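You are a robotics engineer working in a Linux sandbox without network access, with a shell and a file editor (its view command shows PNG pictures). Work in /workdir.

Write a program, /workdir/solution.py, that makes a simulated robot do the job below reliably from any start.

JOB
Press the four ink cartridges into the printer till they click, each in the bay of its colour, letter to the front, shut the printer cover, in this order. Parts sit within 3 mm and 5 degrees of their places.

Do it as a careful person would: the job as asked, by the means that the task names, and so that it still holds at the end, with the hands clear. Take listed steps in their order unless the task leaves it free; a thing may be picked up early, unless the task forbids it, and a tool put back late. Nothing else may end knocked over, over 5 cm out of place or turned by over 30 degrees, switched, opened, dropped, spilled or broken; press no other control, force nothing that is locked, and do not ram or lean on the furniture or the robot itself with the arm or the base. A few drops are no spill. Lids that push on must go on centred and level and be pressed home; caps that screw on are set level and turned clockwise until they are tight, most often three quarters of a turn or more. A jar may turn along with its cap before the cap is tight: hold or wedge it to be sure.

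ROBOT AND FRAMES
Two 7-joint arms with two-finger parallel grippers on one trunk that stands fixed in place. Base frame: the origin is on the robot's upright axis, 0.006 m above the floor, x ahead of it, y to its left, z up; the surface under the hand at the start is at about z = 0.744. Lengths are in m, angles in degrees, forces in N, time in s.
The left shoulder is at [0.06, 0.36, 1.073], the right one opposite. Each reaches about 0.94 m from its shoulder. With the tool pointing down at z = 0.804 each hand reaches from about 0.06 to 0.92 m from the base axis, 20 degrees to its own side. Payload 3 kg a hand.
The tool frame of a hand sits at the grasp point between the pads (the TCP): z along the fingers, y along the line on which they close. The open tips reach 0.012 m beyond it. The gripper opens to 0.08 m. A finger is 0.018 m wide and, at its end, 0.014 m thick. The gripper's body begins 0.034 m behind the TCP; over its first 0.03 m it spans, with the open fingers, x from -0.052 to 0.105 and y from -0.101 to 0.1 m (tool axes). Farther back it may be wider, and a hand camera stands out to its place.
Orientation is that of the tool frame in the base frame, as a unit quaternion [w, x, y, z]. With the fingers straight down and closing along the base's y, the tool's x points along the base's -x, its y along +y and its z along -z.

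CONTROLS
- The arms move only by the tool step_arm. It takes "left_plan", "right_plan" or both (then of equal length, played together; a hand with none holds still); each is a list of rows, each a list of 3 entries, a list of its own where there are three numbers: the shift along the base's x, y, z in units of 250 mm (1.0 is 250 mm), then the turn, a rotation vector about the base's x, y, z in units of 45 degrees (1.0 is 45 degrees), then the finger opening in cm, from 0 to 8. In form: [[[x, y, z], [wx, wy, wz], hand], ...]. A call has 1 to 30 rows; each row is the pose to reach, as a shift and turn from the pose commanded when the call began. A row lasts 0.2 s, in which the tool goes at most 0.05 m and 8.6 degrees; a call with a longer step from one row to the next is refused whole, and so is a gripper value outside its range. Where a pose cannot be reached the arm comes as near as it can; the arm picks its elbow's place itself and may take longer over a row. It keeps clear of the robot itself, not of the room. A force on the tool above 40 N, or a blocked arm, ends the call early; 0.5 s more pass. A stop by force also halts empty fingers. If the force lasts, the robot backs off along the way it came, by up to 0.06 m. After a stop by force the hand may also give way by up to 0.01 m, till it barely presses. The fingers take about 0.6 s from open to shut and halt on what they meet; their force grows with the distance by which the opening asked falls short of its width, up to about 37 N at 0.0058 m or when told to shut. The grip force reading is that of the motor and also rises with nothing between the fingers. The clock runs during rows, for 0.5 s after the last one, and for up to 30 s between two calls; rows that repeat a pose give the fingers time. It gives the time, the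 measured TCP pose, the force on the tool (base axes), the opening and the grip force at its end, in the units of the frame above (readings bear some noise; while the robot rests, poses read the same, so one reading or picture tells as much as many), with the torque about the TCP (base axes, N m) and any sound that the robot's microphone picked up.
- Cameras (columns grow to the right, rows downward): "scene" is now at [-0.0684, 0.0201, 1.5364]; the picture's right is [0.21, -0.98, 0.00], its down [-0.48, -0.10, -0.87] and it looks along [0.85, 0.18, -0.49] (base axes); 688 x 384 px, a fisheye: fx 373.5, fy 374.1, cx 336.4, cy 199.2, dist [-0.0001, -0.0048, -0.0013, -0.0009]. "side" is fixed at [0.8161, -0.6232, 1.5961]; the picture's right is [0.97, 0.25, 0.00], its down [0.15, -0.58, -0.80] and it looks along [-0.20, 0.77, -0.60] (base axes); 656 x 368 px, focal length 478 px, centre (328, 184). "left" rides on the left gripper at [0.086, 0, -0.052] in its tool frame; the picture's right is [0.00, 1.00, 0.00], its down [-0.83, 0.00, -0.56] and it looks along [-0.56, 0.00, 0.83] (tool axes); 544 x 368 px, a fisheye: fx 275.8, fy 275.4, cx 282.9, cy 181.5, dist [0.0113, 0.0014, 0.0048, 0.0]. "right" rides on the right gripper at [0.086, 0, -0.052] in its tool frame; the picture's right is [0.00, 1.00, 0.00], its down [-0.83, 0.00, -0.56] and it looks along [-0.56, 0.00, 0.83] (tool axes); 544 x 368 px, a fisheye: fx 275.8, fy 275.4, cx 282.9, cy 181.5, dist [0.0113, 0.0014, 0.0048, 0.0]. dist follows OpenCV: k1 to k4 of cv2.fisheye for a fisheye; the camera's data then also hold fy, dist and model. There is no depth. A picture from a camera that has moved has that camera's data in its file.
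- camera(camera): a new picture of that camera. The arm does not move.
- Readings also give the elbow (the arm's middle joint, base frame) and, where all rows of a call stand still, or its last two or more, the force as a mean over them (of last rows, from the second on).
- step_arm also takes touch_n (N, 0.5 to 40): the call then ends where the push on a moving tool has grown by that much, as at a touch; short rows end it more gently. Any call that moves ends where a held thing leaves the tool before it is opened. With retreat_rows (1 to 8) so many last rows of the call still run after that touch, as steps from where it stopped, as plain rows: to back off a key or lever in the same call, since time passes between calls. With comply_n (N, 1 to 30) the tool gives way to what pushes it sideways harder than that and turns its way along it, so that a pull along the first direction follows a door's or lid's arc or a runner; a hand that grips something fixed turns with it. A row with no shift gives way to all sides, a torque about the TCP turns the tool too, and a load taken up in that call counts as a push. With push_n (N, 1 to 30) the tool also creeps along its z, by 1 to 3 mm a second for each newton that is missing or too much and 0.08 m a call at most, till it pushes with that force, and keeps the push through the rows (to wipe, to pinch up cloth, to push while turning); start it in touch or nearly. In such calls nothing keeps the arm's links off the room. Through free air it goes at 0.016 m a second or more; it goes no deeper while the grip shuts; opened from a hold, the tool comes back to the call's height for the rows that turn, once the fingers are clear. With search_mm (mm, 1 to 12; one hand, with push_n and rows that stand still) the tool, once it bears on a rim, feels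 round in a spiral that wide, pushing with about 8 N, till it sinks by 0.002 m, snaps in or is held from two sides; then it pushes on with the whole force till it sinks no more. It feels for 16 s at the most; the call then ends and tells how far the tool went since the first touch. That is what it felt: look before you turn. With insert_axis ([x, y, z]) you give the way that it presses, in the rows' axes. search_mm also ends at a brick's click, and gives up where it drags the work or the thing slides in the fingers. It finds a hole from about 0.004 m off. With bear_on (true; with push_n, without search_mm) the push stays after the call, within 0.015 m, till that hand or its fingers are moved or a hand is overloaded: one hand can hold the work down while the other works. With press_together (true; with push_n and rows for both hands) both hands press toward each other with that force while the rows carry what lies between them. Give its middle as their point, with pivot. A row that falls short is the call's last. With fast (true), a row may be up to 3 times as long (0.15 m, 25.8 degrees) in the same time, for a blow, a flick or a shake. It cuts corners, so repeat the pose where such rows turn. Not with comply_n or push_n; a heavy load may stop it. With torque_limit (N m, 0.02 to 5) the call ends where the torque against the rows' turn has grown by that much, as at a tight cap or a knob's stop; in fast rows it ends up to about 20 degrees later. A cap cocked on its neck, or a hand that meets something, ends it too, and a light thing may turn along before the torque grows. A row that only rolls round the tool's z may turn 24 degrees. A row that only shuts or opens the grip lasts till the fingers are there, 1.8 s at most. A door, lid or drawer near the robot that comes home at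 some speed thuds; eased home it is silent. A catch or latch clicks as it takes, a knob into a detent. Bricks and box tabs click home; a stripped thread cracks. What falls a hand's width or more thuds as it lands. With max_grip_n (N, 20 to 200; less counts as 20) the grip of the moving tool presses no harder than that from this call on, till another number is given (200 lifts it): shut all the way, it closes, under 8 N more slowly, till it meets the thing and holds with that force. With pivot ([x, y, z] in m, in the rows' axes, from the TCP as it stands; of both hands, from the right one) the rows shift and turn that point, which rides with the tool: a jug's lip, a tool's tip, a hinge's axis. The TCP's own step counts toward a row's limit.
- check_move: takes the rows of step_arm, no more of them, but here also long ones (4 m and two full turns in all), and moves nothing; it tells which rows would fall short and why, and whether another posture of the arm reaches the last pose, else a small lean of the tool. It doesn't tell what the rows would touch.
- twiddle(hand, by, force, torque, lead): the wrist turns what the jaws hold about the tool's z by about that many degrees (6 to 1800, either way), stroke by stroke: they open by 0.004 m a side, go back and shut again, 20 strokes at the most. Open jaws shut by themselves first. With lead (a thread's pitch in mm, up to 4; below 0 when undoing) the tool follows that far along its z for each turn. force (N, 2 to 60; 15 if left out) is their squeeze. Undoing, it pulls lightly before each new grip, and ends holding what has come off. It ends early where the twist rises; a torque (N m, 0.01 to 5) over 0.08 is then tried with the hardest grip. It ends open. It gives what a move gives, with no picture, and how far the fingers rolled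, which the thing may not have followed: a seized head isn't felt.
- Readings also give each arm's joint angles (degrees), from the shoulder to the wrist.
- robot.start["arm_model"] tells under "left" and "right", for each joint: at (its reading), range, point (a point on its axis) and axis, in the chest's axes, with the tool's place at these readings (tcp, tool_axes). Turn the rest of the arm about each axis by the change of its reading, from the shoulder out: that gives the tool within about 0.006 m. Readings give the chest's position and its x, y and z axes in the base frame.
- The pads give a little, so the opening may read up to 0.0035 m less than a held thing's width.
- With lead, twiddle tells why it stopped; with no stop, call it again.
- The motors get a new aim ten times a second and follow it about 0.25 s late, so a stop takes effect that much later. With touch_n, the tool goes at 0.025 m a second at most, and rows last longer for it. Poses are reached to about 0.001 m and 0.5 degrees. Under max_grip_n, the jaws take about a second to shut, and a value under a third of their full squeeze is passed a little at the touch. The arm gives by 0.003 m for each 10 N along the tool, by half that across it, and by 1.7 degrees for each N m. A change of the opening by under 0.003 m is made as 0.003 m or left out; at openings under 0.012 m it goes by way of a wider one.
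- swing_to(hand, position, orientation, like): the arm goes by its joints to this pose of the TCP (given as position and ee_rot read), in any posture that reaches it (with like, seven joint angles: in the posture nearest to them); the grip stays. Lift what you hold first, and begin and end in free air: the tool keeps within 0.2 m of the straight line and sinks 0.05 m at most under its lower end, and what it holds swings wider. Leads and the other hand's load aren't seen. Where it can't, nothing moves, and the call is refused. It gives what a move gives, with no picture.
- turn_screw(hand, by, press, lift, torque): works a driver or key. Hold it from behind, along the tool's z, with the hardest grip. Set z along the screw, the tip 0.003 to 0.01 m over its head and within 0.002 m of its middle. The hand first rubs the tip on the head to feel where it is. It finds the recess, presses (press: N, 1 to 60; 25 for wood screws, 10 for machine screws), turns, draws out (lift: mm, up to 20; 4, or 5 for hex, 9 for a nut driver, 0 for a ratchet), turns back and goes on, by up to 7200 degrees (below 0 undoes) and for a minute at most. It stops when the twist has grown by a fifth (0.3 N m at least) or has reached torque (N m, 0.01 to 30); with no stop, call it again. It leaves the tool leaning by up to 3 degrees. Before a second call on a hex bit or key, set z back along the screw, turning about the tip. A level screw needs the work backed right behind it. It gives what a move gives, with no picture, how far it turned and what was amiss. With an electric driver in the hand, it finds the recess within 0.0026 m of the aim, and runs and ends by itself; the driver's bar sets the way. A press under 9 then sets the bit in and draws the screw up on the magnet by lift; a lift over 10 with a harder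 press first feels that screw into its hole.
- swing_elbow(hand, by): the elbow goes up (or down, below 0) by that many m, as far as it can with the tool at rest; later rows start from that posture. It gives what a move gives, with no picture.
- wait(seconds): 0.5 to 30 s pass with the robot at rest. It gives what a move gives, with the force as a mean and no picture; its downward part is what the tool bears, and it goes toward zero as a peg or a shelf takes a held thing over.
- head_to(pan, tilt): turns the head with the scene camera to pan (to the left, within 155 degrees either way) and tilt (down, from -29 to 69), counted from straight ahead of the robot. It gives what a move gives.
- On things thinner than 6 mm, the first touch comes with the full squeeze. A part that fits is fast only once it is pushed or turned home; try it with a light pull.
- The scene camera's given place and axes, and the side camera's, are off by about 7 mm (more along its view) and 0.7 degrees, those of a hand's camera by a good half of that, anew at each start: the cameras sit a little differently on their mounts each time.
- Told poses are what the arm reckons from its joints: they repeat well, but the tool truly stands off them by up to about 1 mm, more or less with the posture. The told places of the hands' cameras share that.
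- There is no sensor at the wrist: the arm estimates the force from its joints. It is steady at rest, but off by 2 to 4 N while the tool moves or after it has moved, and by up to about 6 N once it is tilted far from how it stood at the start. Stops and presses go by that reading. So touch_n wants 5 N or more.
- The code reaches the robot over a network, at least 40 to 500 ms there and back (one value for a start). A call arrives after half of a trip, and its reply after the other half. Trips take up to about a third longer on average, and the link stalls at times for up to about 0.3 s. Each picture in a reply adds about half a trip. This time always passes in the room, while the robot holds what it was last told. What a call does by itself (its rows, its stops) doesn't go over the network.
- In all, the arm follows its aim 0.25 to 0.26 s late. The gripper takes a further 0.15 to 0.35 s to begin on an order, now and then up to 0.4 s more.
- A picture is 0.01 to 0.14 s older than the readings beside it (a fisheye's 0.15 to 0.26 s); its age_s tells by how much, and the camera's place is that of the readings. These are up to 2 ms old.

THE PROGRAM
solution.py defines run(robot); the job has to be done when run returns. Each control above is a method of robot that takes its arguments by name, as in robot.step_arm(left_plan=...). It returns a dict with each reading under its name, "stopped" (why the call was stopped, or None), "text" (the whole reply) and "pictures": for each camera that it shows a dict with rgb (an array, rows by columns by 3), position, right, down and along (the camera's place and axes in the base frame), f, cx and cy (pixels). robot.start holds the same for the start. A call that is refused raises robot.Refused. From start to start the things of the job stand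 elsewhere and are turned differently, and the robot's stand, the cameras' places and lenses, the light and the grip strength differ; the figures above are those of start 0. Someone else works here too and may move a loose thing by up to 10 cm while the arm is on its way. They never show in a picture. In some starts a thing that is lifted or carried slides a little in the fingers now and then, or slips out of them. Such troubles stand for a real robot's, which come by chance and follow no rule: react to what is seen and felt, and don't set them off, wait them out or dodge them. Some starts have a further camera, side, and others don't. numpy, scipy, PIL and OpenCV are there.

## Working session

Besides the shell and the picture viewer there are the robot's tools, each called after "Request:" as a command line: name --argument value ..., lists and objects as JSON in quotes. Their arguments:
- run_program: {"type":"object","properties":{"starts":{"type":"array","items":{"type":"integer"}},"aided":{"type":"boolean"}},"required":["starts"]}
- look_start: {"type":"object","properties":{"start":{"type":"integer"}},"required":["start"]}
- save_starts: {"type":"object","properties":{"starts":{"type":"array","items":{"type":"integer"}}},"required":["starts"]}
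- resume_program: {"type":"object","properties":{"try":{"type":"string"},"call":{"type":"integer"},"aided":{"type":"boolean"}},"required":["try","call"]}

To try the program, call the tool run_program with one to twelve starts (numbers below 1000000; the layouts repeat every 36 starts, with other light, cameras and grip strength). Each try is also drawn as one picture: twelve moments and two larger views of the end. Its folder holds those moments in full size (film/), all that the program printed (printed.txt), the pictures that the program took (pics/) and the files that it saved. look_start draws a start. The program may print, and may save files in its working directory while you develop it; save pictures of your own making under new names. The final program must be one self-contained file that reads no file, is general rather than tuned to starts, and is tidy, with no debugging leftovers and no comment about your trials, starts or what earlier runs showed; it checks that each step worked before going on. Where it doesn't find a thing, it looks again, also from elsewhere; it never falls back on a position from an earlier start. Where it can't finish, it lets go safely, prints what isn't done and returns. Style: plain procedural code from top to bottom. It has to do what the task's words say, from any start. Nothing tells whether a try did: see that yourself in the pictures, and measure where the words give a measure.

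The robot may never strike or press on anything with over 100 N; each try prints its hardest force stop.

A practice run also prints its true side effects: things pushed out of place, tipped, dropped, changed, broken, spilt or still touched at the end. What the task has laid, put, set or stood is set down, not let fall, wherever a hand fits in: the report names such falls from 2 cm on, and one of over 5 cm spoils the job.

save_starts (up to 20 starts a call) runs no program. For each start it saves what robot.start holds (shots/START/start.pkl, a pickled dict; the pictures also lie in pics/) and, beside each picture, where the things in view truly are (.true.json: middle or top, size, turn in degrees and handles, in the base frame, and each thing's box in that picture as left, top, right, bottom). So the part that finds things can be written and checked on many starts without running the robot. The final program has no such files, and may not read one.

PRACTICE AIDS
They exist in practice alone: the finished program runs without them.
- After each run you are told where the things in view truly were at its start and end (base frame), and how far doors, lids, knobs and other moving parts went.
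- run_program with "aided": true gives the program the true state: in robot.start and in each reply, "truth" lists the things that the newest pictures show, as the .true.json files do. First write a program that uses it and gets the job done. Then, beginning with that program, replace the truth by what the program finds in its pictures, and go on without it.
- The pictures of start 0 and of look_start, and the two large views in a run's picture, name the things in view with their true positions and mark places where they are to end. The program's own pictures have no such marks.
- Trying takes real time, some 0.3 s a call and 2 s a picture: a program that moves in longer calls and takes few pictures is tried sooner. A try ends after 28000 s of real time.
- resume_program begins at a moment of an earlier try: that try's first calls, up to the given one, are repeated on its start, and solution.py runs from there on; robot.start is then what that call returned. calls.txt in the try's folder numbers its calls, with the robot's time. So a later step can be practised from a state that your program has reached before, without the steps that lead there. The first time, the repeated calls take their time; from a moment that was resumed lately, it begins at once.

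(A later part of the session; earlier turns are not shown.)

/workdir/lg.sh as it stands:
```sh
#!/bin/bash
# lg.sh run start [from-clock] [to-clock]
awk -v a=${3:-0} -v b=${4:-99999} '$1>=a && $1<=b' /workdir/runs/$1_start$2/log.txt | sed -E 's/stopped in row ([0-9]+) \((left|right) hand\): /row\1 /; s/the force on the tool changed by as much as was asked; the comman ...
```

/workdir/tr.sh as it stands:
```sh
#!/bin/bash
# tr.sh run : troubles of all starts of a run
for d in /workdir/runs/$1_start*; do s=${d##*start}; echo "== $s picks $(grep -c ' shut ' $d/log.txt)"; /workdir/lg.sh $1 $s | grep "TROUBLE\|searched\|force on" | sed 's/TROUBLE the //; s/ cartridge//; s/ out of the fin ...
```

Request:
run_program --starts '[196,198,201,202,207,215,7013,8020,9034,12345,23456,34567]'

```text
start 196: the program ran to its end; ended at 586 s after 275 calls; force stops 0; side effects: none; picture: runs/023_start196/film.png
truly, at the start (base frame, m): ink cartridge middle [0.791, 0.019, 0.759], turned 164.0 degrees; ink cartridge middle [0.564, -0.011, 0.784], turned 60.0 degrees; ink cartridge middle [0.584, 0.019, 0.784], turned -120.0 degrees; ink cartridge middle [0.62, 0.081, 0.784], turned -120.0 degrees; printer cover middle [0.8, -0.276, 0.962], turned to 115.9 degrees (shut 0.0, open 125.0)
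truly, at the end (base frame, m): ink cartridge middle [0.695, -0.279, 0.851], turned -95.0 degrees; ink cartridge middle [0.693, -0.305, 0.851], turned -95.0 degrees; ink cartridge middle [0.691, -0.331, 0.852], turned -95.0 degrees; ink cartridge middle [0.689, -0.357, 0.852], turned -95.0 degrees; printer cover middle [0.69, -0.267, 0.889], turned to -0.0 degrees (shut 0.0, open 125.0); inkjet printer middle [0.737, -0.271, 0.819], turned -95.0 degrees
truly, parts that move: printer cover turns from 0 (shut) to 125 (open) degrees: 115.9 at the start, 0 to 116.6 on the way, -0 at the end; end desk cable flap turns from 0 (shut) to 95 (open) degrees: 15.3 at the start, 15.3 to 15.3 on the way, 15.3 at the end
Done.

start 198: the program ran to its end; ended at 437 s after 222 calls; force stops 0; side effects: none; picture: runs/023_start198/film.png
truly, at the start (base frame, m): ink cartridge middle [0.544, 0.205, 0.759], turned 130.0 degrees; ink cartridge middle [0.698, 0.056, 0.784], turned 88.0 degrees; ink cartridge middle [0.703, 0.092, 0.784], turned -92.0 degrees; ink cartridge middle [0.705, 0.164, 0.784], turned -92.0 degrees; printer cover middle [0.841, -0.157, 0.964], turned to 110.9 degrees (shut 0.0, open 125.0)
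truly, at the end (base frame, m): ink cartridge middle [0.746, -0.182, 0.851], turned -82.0 degrees; ink cartridge middle [0.749, -0.207, 0.851], turned -82.0 degrees; ink cartridge middle [0.752, -0.233, 0.851], turned -83.0 degrees; ink cartridge middle [0.756, -0.259, 0.851], turned -82.0 degrees; printer cover middle [0.738, -0.171, 0.889], turned to -0.0 degrees (shut 0.0, open 125.0); blue plug middle [0.635, 0.338, 0.758], turned -173.0 degrees; yellow plug middle [0.558, 0.343, 0.758], turned -173.0 degrees
truly, parts that move: printer cover turns from 0 (shut) to 125 (open) degrees: 110.9 at the start, -0 to 111.4 on the way, -0 at the end; end desk cable flap turns from 0 (shut) to 95 (open) degrees: -0 at the start, -0 to -0 on the way, -0 at the end
Done.

start 201: the program ran to its end; ended at 454 s after 243 calls; force stops 0; side effects: none; picture: runs/023_start201/film.png
truly, at the start (base frame, m): ink cartridge middle [0.664, 0.068, 0.776], turned 94.0 degrees; ink cartridge middle [0.668, -0.003, 0.776], turned 94.0 degrees; ink cartridge middle [0.801, -0.048, 0.771], turned 53.0 degrees; ink cartridge middle [0.664, 0.105, 0.776], turned -86.0 degrees; printer cover middle [0.758, -0.284, 0.955], turned to 111.5 degrees (shut 0.0, open 125.0)
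truly, at the end (base frame, m): ink cartridge middle [0.66, -0.273, 0.843], turned -103.0 degrees; ink cartridge middle [0.654, -0.298, 0.843], turned -103.0 degrees; ink cartridge middle [0.648, -0.324, 0.843], turned -103.0 degrees; ink cartridge middle [0.642, -0.349, 0.843], turned -103.0 degrees; printer cover middle [0.656, -0.26, 0.88], turned to -0.0 degrees (shut 0.0, open 125.0); inkjet printer middle [0.703, -0.271, 0.81], turned -103.0 degrees
truly, parts that move: printer cover turns from 0 (shut) to 125 (open) degrees: 111.5 at the start, -0 to 111.9 on the way, -0 at the end; end desk cable flap turns from 0 (shut) to 95 (open) degrees: -0 at the start, -0 to -0 on the way, -0 at the end
Done.

start 202: the program ran to its end; ended at 425 s after 218 calls; force stops 0; side effects: none; picture: runs/023_start202/film.png
truly, at the start (base frame, m): ink cartridge middle [0.696, 0.176, 0.783], turned 77.0 degrees; ink cartridge middle [0.68, 0.106, 0.783], turned 77.0 degrees; ink cartridge middle [0.691, 0.141, 0.783], turned -103.0 degrees; ink cartridge middle [0.814, 0.243, 0.778], turned -104.0 degrees; printer cover middle [0.846, -0.163, 0.955], turned to 123.2 degrees (shut 0.0, open 125.0)
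truly, at the end (base frame, m): ink cartridge middle [0.734, -0.148, 0.85], turned -104.0 degrees; ink cartridge middle [0.728, -0.173, 0.851], turned -104.0 degrees; ink cartridge middle [0.721, -0.198, 0.85], turned -104.0 degrees; ink cartridge middle [0.715, -0.224, 0.85], turned -104.0 degrees; printer cover middle [0.73, -0.135, 0.887], turned to -0.0 degrees (shut 0.0, open 125.0); yellow plug middle [0.75, 0.409, 0.756], turned 166.0 degrees
truly, parts that move: printer cover turns from 0 (shut) to 125 (open) degrees: 123.2 at the start, -0 to 123.9 on the way, -0 at the end; end desk cable flap turns from 0 (shut) to 95 (open) degrees: 7.7 at the start, 7.7 to 7.7 on the way, 7.7 at the end
Done.

start 207: the program ran to its end; ended at 753 s after 405 calls; force stops 0; side effects: none; picture: runs/023_start207/film.png
truly, at the start (base frame, m): ink cartridge middle [0.775, 0.106, 0.778], turned -85.0 degrees; ink cartridge middle [0.585, -0.026, 0.783], turned 73.0 degrees; ink cartridge middle [0.599, 0.007, 0.783], turned -107.0 degrees; ink cartridge middle [0.62, 0.076, 0.783], turned -107.0 degrees; printer cover middle [0.785, -0.267, 0.965], turned to 105.7 degrees (shut 0.0, open 125.0)
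truly, at the end (base frame, m): ink cartridge middle [0.694, -0.26, 0.85], turned -102.0 degrees; ink cartridge middle [0.689, -0.285, 0.85], turned -102.0 degrees; ink cartridge middle [0.683, -0.311, 0.85], turned -102.0 degrees; ink cartridge middle [0.678, -0.336, 0.85], turned -102.0 degrees; printer cover middle [0.69, -0.247, 0.887], turned to -0.0 degrees (shut 0.0, open 125.0); inkjet printer middle [0.737, -0.257, 0.817], turned -102.0 degrees
truly, parts that move: printer cover turns from 0 (shut) to 125 (open) degrees: 105.7 at the start, -0 to 106 on the way, -0 at the end; end desk cable flap turns from 0 (shut) to 95 (open) degrees: -0 at the start, -0 to -0 on the way, -0 at the end
Done.

start 215: the program ran to its end; ended at 633 s after 304 calls; force stops 0; side effects: none; picture: runs/023_start215/film.png
truly, at the start (base frame, m): ink cartridge middle [0.689, 0.076, 0.79], turned 86.0 degrees; ink cartridge middle [0.684, 0.004, 0.79], turned 86.0 degrees; ink cartridge middle [0.689, 0.039, 0.79], turned -94.0 degrees; ink cartridge middle [0.695, 0.111, 0.79], turned -94.0 degrees; printer cover middle [0.863, -0.249, 0.967], turned to 117.2 degrees (shut 0.0, open 125.0)
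truly, at the end (base frame, m): ink cartridge middle [0.757, -0.252, 0.857], turned -95.0 degrees; ink cartridge middle [0.755, -0.277, 0.858], turned -95.0 degrees; ink cartridge middle [0.752, -0.303, 0.858], turned -95.0 degrees; ink cartridge middle [0.75, -0.329, 0.857], turned -95.0 degrees; printer cover middle [0.751, -0.239, 0.895], turned to -0.0 degrees (shut 0.0, open 125.0); yellow plug middle [0.688, 0.301, 0.764], turned 175.0 degrees
truly, parts that move: printer cover turns from 0 (shut) to 125 (open) degrees: 117.2 at the start, -0 to 117.7 on the way, -0 at the end; end desk cable flap turns from 0 (shut) to 95 (open) degrees: 6.7 at the start, 6.7 to 6.7 on the way, 6.7 at the end
Done.

start 7013: the program ran to its end; ended at 522 s after 265 calls; force stops 0; side effects: none; picture: runs/023_start7013/film.png
truly, at the start (base frame, m): ink cartridge middle [0.468, 0.067, 0.779], turned 98.0 degrees; ink cartridge middle [0.478, -0.004, 0.779], turned 98.0 degrees; ink cartridge middle [0.476, 0.032, 0.779], turned -82.0 degrees; ink cartridge middle [0.466, 0.103, 0.779], turned -82.0 degrees; printer cover middle [0.735, -0.13, 0.954], turned to 120.0 degrees (shut 0.0, open 125.0)
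truly, at the end (base frame, m): ink cartridge middle [0.626, -0.14, 0.846], turned -91.0 degrees; ink cartridge middle [0.625, -0.166, 0.846], turned -91.0 degrees; ink cartridge middle [0.625, -0.192, 0.846], turned -91.0 degrees; ink cartridge middle [0.624, -0.218, 0.846], turned -91.0 degrees; printer cover middle [0.62, -0.128, 0.883], turned to -0.0 degrees (shut 0.0, open 125.0); blue plug middle [0.592, 0.39, 0.752], turned 179.0 degrees; yellow plug middle [0.517, 0.406, 0.752], turned 179.0 degrees
truly, parts that move: printer cover turns from 0 (shut) to 125 (open) degrees: 120 at the start, -0 to 120.5 on the way, -0 at the end; end desk cable flap turns from 0 (shut) to 95 (open) degrees: 9.8 at the start, 9.8 to 9.8 on the way, 9.8 at the end
Done.

start 8020: the program ran to its end; ended at 294 s after 163 calls; force stops 0; side effects: none; picture: runs/023_start8020/film.png
truly, at the start (base frame, m): ink cartridge middle [0.614, 0.038, 0.787], turned 63.0 degrees; ink cartridge middle [0.581, -0.026, 0.787], turned 63.0 degrees; ink cartridge middle [0.6, 0.004, 0.787], turned -117.0 degrees; ink cartridge middle [0.633, 0.068, 0.787], turned -117.0 degrees; printer cover middle [0.789, -0.301, 0.965], turned to 114.6 degrees (shut 0.0, open 125.0)
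truly, at the end (base frame, m): ink cartridge middle [0.687, -0.293, 0.854], turned -102.0 degrees; ink cartridge middle [0.682, -0.318, 0.854], turned -102.0 degrees; ink cartridge middle [0.676, -0.344, 0.855], turned -102.0 degrees; ink cartridge middle [0.671, -0.369, 0.854], turned -102.0 degrees; printer cover middle [0.683, -0.28, 0.892], turned to -0.0 degrees (shut 0.0, open 125.0); inkjet printer middle [0.73, -0.289, 0.822], turned -102.0 degrees
truly, parts that move: printer cover turns from 0 (shut) to 125 (open) degrees: 114.6 at the start, -0 to 115.1 on the way, -0 at the end; end desk cable flap turns from 0 (shut) to 95 (open) degrees: 7.7 at the start, 7.7 to 7.7 on the way, 7.7 at the end
Done.

start 9034: the program ran to its end; ended at 656 s after 342 calls; force stops 0; side effects: none; picture: runs/023_start9034/film.png
truly, at the start (base frame, m): ink cartridge middle [0.666, 0.041, 0.775], turned 130.0 degrees; ink cartridge middle [0.713, -0.014, 0.775], turned 130.0 degrees; ink cartridge middle [0.692, 0.015, 0.775], turned -50.0 degrees; ink cartridge middle [0.601, 0.114, 0.75], turned 124.0 degrees; printer cover middle [0.885, -0.232, 0.95], turned to 120.0 degrees (shut 0.0, open 125.0)
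truly, at the end (base frame, m): ink cartridge middle [0.781, -0.267, 0.842], turned -78.0 degrees; ink cartridge middle [0.787, -0.292, 0.843], turned -78.0 degrees; ink cartridge middle [0.792, -0.317, 0.843], turned -78.0 degrees; ink cartridge middle [0.798, -0.343, 0.843], turned -78.0 degrees; printer cover middle [0.772, -0.256, 0.88], turned to -0.0 degrees (shut 0.0, open 125.0)
truly, parts that move: printer cover turns from 0 (shut) to 125 (open) degrees: 120 at the start, -0 to 120.6 on the way, -0 at the end; end desk cable flap turns from 0 (shut) to 95 (open) degrees: -0 at the start, -0 to -0 on the way, -0 at the end
Done.

start 12345: the program ran to its end; ended at 766 s after 339 calls; force stops 0; side effects: none; picture: runs/023_start12345/film.png
truly, at the start (base frame, m): ink cartridge middle [0.688, -0.034, 0.786], turned 67.0 degrees; ink cartridge middle [0.66, -0.1, 0.786], turned 67.0 degrees; ink cartridge middle [0.677, -0.069, 0.786], turned -113.0 degrees; ink cartridge middle [0.706, -0.002, 0.786], turned -113.0 degrees; printer cover middle [0.757, -0.349, 0.964], turned to 114.1 degrees (shut 0.0, open 125.0)
truly, at the end (base frame, m): ink cartridge middle [0.655, -0.343, 0.853], turned -100.0 degrees; ink cartridge middle [0.675, -0.107, 0.794], turned 66.0 degrees; ink cartridge middle [0.647, -0.395, 0.853], turned -100.0 degrees; ink cartridge middle [0.642, -0.42, 0.853], turned -100.0 degrees; printer cover middle [0.758, -0.349, 0.964], turned to 114.5 degrees (shut 0.0, open 125.0); inkjet printer middle [0.698, -0.339, 0.82], turned -100.0 degrees
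truly, parts that move: printer cover turns from 0 (shut) to 125 (open) degrees: 114.1 at the start, 114.1 to 114.5 on the way, 114.5 at the end; end desk cable flap turns from 0 (shut) to 95 (open) degrees: -0 at the start, -0 to -0 on the way, -0 at the end
Not done: the cyan cartridge is not in its bay.
Not done: the cover is not shut, as no hand can take the cyan cartridge where it is.

start 23456: the program ran to its end; ended at 287 s after 144 calls; force stops 0; side effects: none; picture: runs/023_start23456/film.png
truly, at the start (base frame, m): ink cartridge middle [0.615, 0.123, 0.785], turned 73.0 degrees; ink cartridge middle [0.594, 0.055, 0.785], turned 73.0 degrees; ink cartridge middle [0.608, 0.088, 0.785], turned -107.0 degrees; ink cartridge middle [0.629, 0.157, 0.785], turned -107.0 degrees; printer cover middle [0.759, -0.228, 0.963], turned to 114.9 degrees (shut 0.0, open 125.0); inkjet printer middle [0.699, -0.215, 0.819], turned -102.0 degrees
truly, at the end (base frame, m): ink cartridge middle [0.656, -0.218, 0.852], turned -102.0 degrees; ink cartridge middle [0.651, -0.244, 0.852], turned -102.0 degrees; ink cartridge middle [0.646, -0.269, 0.852], turned -102.0 degrees; ink cartridge middle [0.64, -0.295, 0.852], turned -102.0 degrees; printer cover middle [0.652, -0.205, 0.889], turned to -0.0 degrees (shut 0.0, open 125.0); yellow plug middle [0.652, 0.339, 0.758], turned 168.0 degrees; inkjet printer middle [0.699, -0.215, 0.819], turned -102.0 degrees
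truly, parts that move: printer cover turns from 0 (shut) to 125 (open) degrees: 114.9 at the start, -0 to 115.4 on the way, -0 at the end; end desk cable flap turns from 0 (shut) to 95 (open) degrees: 14.8 at the start, 14.8 to 14.8 on the way, 14.8 at the end
Done.

start 34567: the program ran to its end; ended at 433 s after 216 calls; force stops 0; side effects: none; picture: runs/023_start34567/film.png
truly, at the start (base frame, m): ink cartridge middle [0.675, 0.064, 0.787], turned 82.0 degrees; ink cartridge middle [0.665, -0.007, 0.787], turned 82.0 degrees; ink cartridge middle [0.673, 0.028, 0.787], turned -98.0 degrees; ink cartridge middle [0.772, 0.018, 0.762], turned 17.0 degrees; printer cover middle [0.81, -0.262, 0.966], turned to 112.8 degrees (shut 0.0, open 125.0)
truly, at the end (base frame, m): ink cartridge middle [0.71, -0.257, 0.854], turned -100.0 degrees; ink cartridge middle [0.706, -0.282, 0.854], turned -99.0 degrees; ink cartridge middle [0.701, -0.308, 0.854], turned -99.0 degrees; ink cartridge middle [0.697, -0.333, 0.854], turned -100.0 degrees; printer cover middle [0.706, -0.244, 0.891], turned to -0.0 degrees (shut 0.0, open 125.0); inkjet printer middle [0.753, -0.252, 0.822], turned -100.0 degrees; yellow plug middle [0.687, 0.3, 0.76], turned 170.0 degrees
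truly, parts that move: printer cover turns from 0 (shut) to 125 (open) degrees: 112.8 at the start, -0 to 113.3 on the way, -0 at the end; end desk cable flap turns from 0 (shut) to 95 (open) degrees: -0 at the start, -0 to -0 on the way, -0 at the end
Done.
```

```bash
cd /workdir && ./tr.sh 023 | tail -60 && ./lg.sh 023 12345 | tail -80
```

```text
== 12345 picks 12
79 #7 yellow slipped
143 #12 yellow slipped
356 #27 cyan slipped
378 #31 TROUBLE no hand can take the cyan where it is
478 #38 fingers did not get hold of the yellow
500 #42 TROUBLE no hand can take the cyan where it is
592 #49 yellow slipped
722 #59 TROUBLE no hand can take the cyan where it is
751 #63 TROUBLE no hand can take the cyan where it is
== 196 picks 10
174 #15 cyan slipped
382 #29 black slipped
== 198 picks 8
== 201 picks 7
327 #31 magenta could not be set down squarely
== 202 picks 8
== 207 picks 16
325 #32 cyan slipped
396 #39 cyan slipped
465 #46 cyan slipped
568 #55 cyan slipped
== 215 picks 11
86 #7 yellow slipped
164 #12 yellow slipped
486 #37 yellow slipped
528 #42 yellow slipped
== 23456 picks 4
== 34567 picks 8
== 7013 picks 9
316 #30 cyan slipped
== 8020 picks 5
== 9034 picks 14
246 #19 cyan slipped
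396 #32 cyan slipped
518 #41 cyan slipped
224 #20 off bay 8.2 0.4 0.5
235 #20 press 2.1 [-2.2, -1.5, 13.8]
237 #20 ! None snap
237 #20 press snap -0.0 [-5.0, 0.7, 18.2]
238 #20 grip magenta left 0 False [ -99.9 263.2 -106.3] up [-0. -0. 1.] closing [ 1. -0. 0.] tool up [-0. -0. -1.]
250 #21 hover magenta [0.3 0.5 0. ] [-0. -0. 0.7] 0.66
259 #21 shut -0.0 0.0459 35.3 [1.0, -0.3, 2.5]
266 #22 held magenta [ 0.5 0.1 -0.8] [-0.3 -2.9 0.1] 0.88
272 #22 set 0.002 2.9 [-0.9, 1.4, 8.0]
277 #22 grip magenta right 0 True [-300. 340. -111.] up [-0. -0. 1.] closing [ 0. 1. -0.] tool up [ 0. -0. -1.]
289 #23 hover magenta [ 0.2 -0.7 0. ] [-0. 0. -0.3] 0.97
298 #23 shut -0.3 0.0152 35.4 [1.2, -0.5, -0.4]
308 #24 held magenta [0.8 0. 2.2] [0.1 0.3 0. ] 0.91
308 #24 off bay -47.0 0.5 0.4
314 #25 held magenta [-0.2 -0. 0.2] [0.1 0.1 0.1] 0.93
314 #25 off bay -3.8 0.5 0.4
319 #26 held magenta [ 0.7 -0. -0.4] [-0. 0.1 0. ] 0.83
319 #26 off bay 8.5 0.7 0.2
330 #26 ! None snap
330 #26 press snap 0.4 [-0.4, 1.4, 11.8]
332 #26 grip cyan left 0 False [-107.2 227.4 -107.2] up [-0. 0. 1.] closing [-1. 0. 0.] tool up [-0.4 0. -0.9]
344 #27 hover cyan [-0.5 1.9 0. ] [-0. -0. 0.7] 0.65
353 #27 shut 0.4 0.0462 35.1 [0.6, 0.6, 2.5]
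355 #27 ! row6 the held thing left the tool None
356 #27 TROUBLE the cyan cartridge slipped out of the fingers
378 #31 found yellow ([-275, 184, -131], [-0.0, -1.0, -0.0], 0.9)
378 #31 found cyan ([-92, 223, -101], [0.67, 0.01, 0.74], 0.69)
378 #31 TROUBLE no hand can take the cyan cartridge where it is
407 #35 found yellow ([-275, 184, -131], [-0.0, -1.0, 0.0], 0.82)
407 #35 found cyan ([-91, 223, -101], [0.67, 0.01, 0.75], 0.68)
407 #35 grip yellow right 0 False [-275.5 183.7 -131.4] up [-0. -1. 0.] closing [ 1. -0. -0.] tool up [ 0. -0. -1.]
431 #36 hover yellow [-2. -0.2 0. ] [ 0. 0. -0.1] 0.64
440 #36 shut 0.4 0.048 34.7 [0.1, -1.1, 0.1]
446 #37 held yellow [ 0.7 -1.4 -0.2] [ 0.4 -0.1 0.2] 0.71
450 #37 set 0.002 2.1 [-0.3, -1.5, 5.0]
454 #37 grip yellow left 90.0 False [-320. 280. -131.3] up [-0. -1. 0.] closing [ 1. -0. -0.] tool up [-0.4 -0. -0.9]
465 #37 POSTURE left [ 25. 22. 11. 133. -83. 9. 93.]
466 #38 hover yellow [3.4 3.3 0. ] [0. 0. 1.6] 0.65
473 #38 POSTURE left [ 27. 32. 9. 126. -101. 10. 112.]
476 #38 shut -0.0 0.0 27.2 [-1.4, 1.0, 2.8]
478 #38 TROUBLE the fingers did not get hold of the yellow cartridge
480 #38 POSTURE left [ 25. 23. 11. 133. -83. 10. 95.]
500 #42 found yellow ([-354, 217, -131], [-0.0, -1.0, -0.0], 0.82)
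500 #42 found cyan ([-92, 224, -101], [0.67, 0.01, 0.74], 0.67)
500 #42 TROUBLE no hand can take the cyan cartridge where it is
530 #46 found yellow ([-354, 217, -131], [-0.0, -1.0, -0.0], 0.86)
530 #46 found cyan ([-92, 224, -100], [0.66, 0.01, 0.75], 0.7)
530 #46 grip yellow left 0 False [-354.2 216.7 -131.3] up [-0. -1. -0.] closing [ 1. -0. -0.] tool up [-0. -0. -1.]
542 #47 hover yellow [-1.2 0.2 0. ] [ 0. 0. -0.2] 0.64
551 #47 shut -0.2 0.048 34.9 [0.8, 2.2, 2.0]
558 #48 held yellow [ 2.6 -0.8 -4.5] [-0.1 -3.7 0. ] 0.5
566 #48 set 0.002 7.6 [-0.4, 2.4, 0.1]
569 #48 grip yellow left 90.0 False [-300. 320. -131.3] up [-0. -1. 0.] closing [ 1. -0. -0.] tool up [-0.4 -0. -0.9]
574 #49 hover yellow [ 2.7 -0.4 0. ] [-0. 0. -0.6] 0.51
584 #49 shut 0.2 0.0453 34.7 [-0.1, -0.9, 0.5]
591 #49 ! row22 the held thing left the tool None
592 #49 TROUBLE the yellow cartridge slipped out of the fingers
613 #53 found yellow ([-183, 352, -131], [0.0, -1.0, -0.0], 0.76)
613 #53 found cyan ([-92, 224, -101], [0.66, 0.01, 0.75], 0.67)
613 #53 grip yellow left 90.0 False [-183.1 352.1 -131.4] up [ 0. -1. -0.] closing [ 1. -0. 0.] tool up [-0.4 0. -0.9]
631 #54 hover yellow [1. 0.5 0. ] [ 0. -0. -0.5] 0.66
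640 #54 shut 0.2 0.0453 34.9 [0.2, 0.3, 2.5]
649 #55 held yellow [-1.5 -0.5 0.8] [ 0.1 -0.3 -0.1] 0.94
652 #55 set 0.002 0.6 [-0.7, -2.2, 6.2]
658 #55 set 0.006 4.6 [0.4, -2.7, 2.9]
662 #55 grip yellow right 0 True [-320. 280. -111.] up [-0. 0. 1.] closing [0. 1. 0.] tool up [ 0. 0. -1.]
678 #56 hover yellow [ 0.3 -0.7 0. ] [-0. 0. 0.1] 0.97
687 #56 shut -0.5 0.0152 35.0 [0.4, 0.1, 1.8]
696 #57 held yellow [0.1 0.1 2.9] [-0. -0.1 0.1] 0.86
696 #57 off bay -46.0 0.4 0.3
702 #58 held yellow [-0.1 -0. 0.1] [0.1 0.2 0. ] 0.89
702 #58 off bay -4.1 0.4 0.6
708 #59 held yellow [ 0.8 0. -0.5] [-0. 0.1 -0. ] 0.78
708 #59 off bay 8.9 0.1 0.4
719 #59 press 3.3 [-3.3, -0.1, 16.9]
721 #59 ! None snap
721 #59 press snap -0.0 [-4.5, 0.1, 19.4]
722 #59 TROUBLE no hand can take the cyan cartridge where it is
751 #63 found cyan ([-92, 224, -100], [0.67, 0.01, 0.75], 0.67)
751 #63 TROUBLE no hand can take the cyan cartridge where it is
```

```bash
cd /workdir && cat src/g_plan.py && cat t48.py && wc -l src/*
```

```text
# ---------------------------------------------------------------- choosing grips

def bay_pose(job, colour, depth):
    """The pose of a cartridge whose foot is this deep in its bay."""
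    return compose(job["printer"], (CARRIAGE + [0, BAY_Y[colour], HALF[2] - depth], np.eye(3)))


def fits_bay(hand, held):
    """Whether the right hand has the cartridge by the top of its wide faces, letter toward the camera."""
    return (hand == "right" and np.all(np.abs(turn_vector(held[1] @ DOWN)) < [4, 15, 4])
            and np.all(np.abs(place(held, HALF[2] * Z) + 0.001 * Z) < [0.012, 0.003, 0.0065]))


def opening_for(held):
    return round(min(0.08, 2.4 * np.abs(held[1][1]) @ HALF + 0.006), 3)


def grips(job, pose, twists, tilts):
    """Ways to take a resting cartridge from above: the tool pose, the quarter turn to give it, and a cost.

    The hand may lean about the line on which it shuts. Twisting or tilting that line sets the pads askew.
    """
    found, up = [], nearest_axis(pose[1], Z)
    level, top = np.argsort(np.abs(pose[1][2]))[:2], np.abs(up @ pose[1]) @ HALF
    for closing, lengthwise in (level, level[::-1]):
        for sign, lean, twist, tilt in grid((1, -1), range(-54, 55, 6), twists, tilts):
            across = turn(up, twist) @ pose[1][:, closing] * sign
            axes = turn(across, lean) @ np.stack([np.cross(up, across), across, -up], 1) @ turn(X, tilt)
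            fingers = np.array([0.009, HALF[closing] + 0.023, TIP])
            lowest = 0.002 + max(np.abs(up @ axes) @ fingers - top,
                                 (np.abs(axes[2]) @ fingers + desk_height(job) - pose[0][2]) / up[2])
            cost = abs(lean) / 150 + abs(twist) / 20 + abs(tilt) / 7 + abs(across[2])
            for height in {max(lowest, top - 0.004), max(lowest, top - 0.014)}:
                found.append(((pose[0] + height * up, axes), 0, cost + 20 * (height - top)))
            roll = -90 * np.sign(lean)
            if abs(lean) > 20 and not twist and moves_left(turn(across, roll) @ pose[1]) < moves_left(pose[1]):
                end = pose[0] + (HALF[lengthwise] - 0.013) * np.sign(lean) * np.cross(across, up)
                found.append(((end + max(lowest, top - 0.014) * up, axes), roll, cost))
    return found


def hovering(tool, pose):
    """Where the hand hovers over its grip on a resting cartridge: above it, along the faces that it is to hold."""
    across = nearest_axis(pose[1], tool[1][:, 1])
    return shifted(tool, HOVER * unit(Z - across[2] * across))


def clutter_cost(job, tool, opening):
    """A measure of how much of the hand may be among other things on the desk."""
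    points = hand_points(opening)
    points = place(tool, points[points[:, 2] < -0.035])
    over_desk = local(job["printer"], points)[:, 0] > DESK_FRONT + 0.02
    points = points[over_desk & (points[:, 2] < desk_height(job) + 0.08)]
    below = points * [1, 1, 0] + desk_height(job) * Z
    cost = 0.02 * (cluttered(job["shots"], points) & cluttered(job["shots"], below)).sum()
    tips = place(tool, grid((-0.009, 0.009), (-opening / 2 - 0.014, opening / 2 + 0.014), [TIP]))
    return cost + 0.1 * (cluttered(job["shots"], tips) & (tips[:, 2] < desk_height(job) + 0.025)).sum()


def free_spot(job, colour):
    """A bare place on the desk in front of the printer, not too near the edge, which both hands reach well."""
    spots = place(job["printer"], grid(np.arange(-0.4, -0.27, 0.02), np.arange(-0.1, 0.45, 0.02), [-HINGE_HEIGHT]))
    patch = grid(*[np.arange(-0.06, 0.061, 0.02)] * 2, [0.01])
    costs = apart(spots, 0.45 * X) + 1.6 * np.maximum(0, DESK_FRONT + 0.16 - local(job["printer"], spots)[:, 0])
    costs += cluttered(job["shots"], (spots[:, None] + patch).reshape(-1, 3)).reshape(len(spots), -1).mean(1) * 3
    others = [pose[0] for other, pose in job["cartridges"].items() if other != colour]
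    for position in others + list(place(job["printer"], grid([-0.16], np.arange(-0.18, 0.19, 0.04), [0]))):
        costs += np.maximum(0, 0.17 - apart(spots, position))
    return spots[costs.argmin()]


def resting_place(job, hand, colour, start, held, roll):
    """A pose on the free desk in which the hand, now at start, can leave the cartridge after a roll, or None."""
    level = squared(start[1] @ turn(Y, roll) @ held[1], Z)
    middle = free_spot(job, colour) + half_height(level) * Z
    poses = [(middle, spun) for spun in turned(level, Z, range(0, 360, 15))]
    tools = [compose(shifted(pose, 0.004 * Z), invert(held)) for pose in poses]
    opening, boxes = opening_for(held), obstacles(job, colour)
    good, angles = can_take(job, hand, tools, hand_points(opening), boxes)
    to_face_robot = Z if moves_left(level) == 2 else -X
    robot = unit(np.array([-1, -0.6 * np.sign(middle[1]), 0]))
    costs = {k: clutter_cost(job, tools[k], opening) + angle_between(poses[k][1] @ to_face_robot, robot) / 150
             + awkwardness(angles[k]) + abs(angles[k, 4]) / 150 + abs(angles[k, 6] + 45) / 400
             for k in np.flatnonzero(good)}
    for k in sorted(costs, key=costs.get)[:8]:
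        if route(job, hand, start, shifted(tools[k], 0.016 * Z), laden_hand_points(opening, held), boxes):
            return poses[k]
    return None


def moves_left(axes):
    """How often a cartridge must still be picked up when it rests like this on the free desk."""
    return 2 - round(squared(axes, Z)[2, 2])


def usable_grips(job, colour, candidates):
    """Those grips that a hand reaches and has room for, as (hand, tool pose, quarter turn), the best first."""
    pose, options = job["cartridges"][colour], []
    per_move = 4 if np.linalg.norm(pose[0] - free_spot(job, colour)) < 0.06 else 1.2
    roomy, tight = obstacles(job, colour), obstacles(job, colour, 0)
    tools = [candidate[0] for candidate in candidates]
    for hand in SIDE:
        angles, _, reached = arm_postures(job, hand, tools)
        reached &= arm_postures(job, hand, [hovering(tool, pose) for tool in tools])[2]
        for (tool, roll, cost), joints in itertools.compress(zip(candidates, angles), reached):
            held = compose(invert(tool), pose)
            points, raised = (place(at, hand_points(opening_for(held))) for at in (tool, hovering(tool, pose)))
            if not is_clear(tight, points) or not is_clear(roomy, raised):
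                continue
            for position, axes in job["failed grips"]:
                if np.linalg.norm(tool[0] - position) < 0.02 and abs(tool[1][:, 1] @ axes[:, 1]) > 0.98:
                    cost += 1.5 + 2 * np.allclose(tool[1], axes, atol=0.25)
            if not fits_bay(hand, held):
                cost += per_move * moves_left(turn(tool[1][:, 1], roll) @ pose[1])
            cost += clutter_cost(job, tool, opening_for(held)) + 1.5 * (not is_clear(roomy, points))
            cost += awkwardness(joints) + 0.05 * (hand != "right")
            options.append((cost, (hand, tool, roll)))
    return [grip for _, grip in sorted(options, key=lambda option: option[0])]


def choose_grip(job, colour):
    """The hand, the tool pose and the quarter turn that bring the cartridge nearest to its bay."""
    pose = job["cartridges"][colour]
    for twists, tilts in (([0], [0]), (range(-30, 46, 15), range(-14, 15, 7))):
        for hand, tool, roll in usable_grips(job, colour, grips(job, pose, twists, tilts))[:30]:
            held, over = compose(invert(tool), pose), hovering(tool, pose)
            if (route(job, hand, job["aim"][hand], over, hand_points(0.08), obstacles(job))
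                    and (fits_bay(hand, held) or resting_place(job, hand, colour, over, held, roll))):
                LOG("grip", colour, hand, roll, fits_bay(hand, held), local(job["printer"], pose[0]) * 1000, "up", pose[1][2], "closing", held[1][1], "tool up", tool[1][2])
                return hand, tool, roll
    raise Trouble(f"no hand can take the {colour} cartridge where it is")
# plan a grip from a saved survey: run:start:first:last:colour
from dev import *
import dev
for a in sys.argv[1:]:
    r,s,n0,n1,c=a.split(':'); d=f'runs/{r}_start{s}'; c=[k for k in INK if k[0]==c][0]
    job=loadrun(d,f'{int(n1):02d}_*')[0]['job']
    job['shots']=shots=[desk_view(load(job,f'{d}/{k:02d}_survey.pkl')) for k in range(int(n0),int(n1)+1)]
    job['cartridges'][c]=pose=find_cartridge(job,shots,c,desk_spots(job,c))[0]
    for tw,ti in (([0], [0]), (range(-30, 46, 15), range(-14, 15, 7))):
        G=usable_grips(job,c,grips(job,pose,tw,ti)); print(len(G))
        for hand,tool,roll in G[:4]:
            held, over = compose(invert(tool), pose), hovering(tool,pose)
            print(hand,tool[1][2],held[1][1],bool(route(job, hand, job["aim"][hand], over, hand_points(0.08), obstacles(job))), resting_place(job, hand, c, over, held, roll) is not None)
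  121 src/a_head.py
  147 src/b_arm.py
  162 src/c_see.py
  261 src/d_find.py
  136 src/e_way.py
   72 src/f_look.py
  133 src/g_plan.py
  181 src/h_carry.py
   56 src/j_cover.py
   82 src/w_run.py
   45 src/x_collect.py
   26 src/y_debug.py
    8 src/z_bay.py
   16 src/z_scatter.py
    6 src/z_survey.py
 1452 total
```

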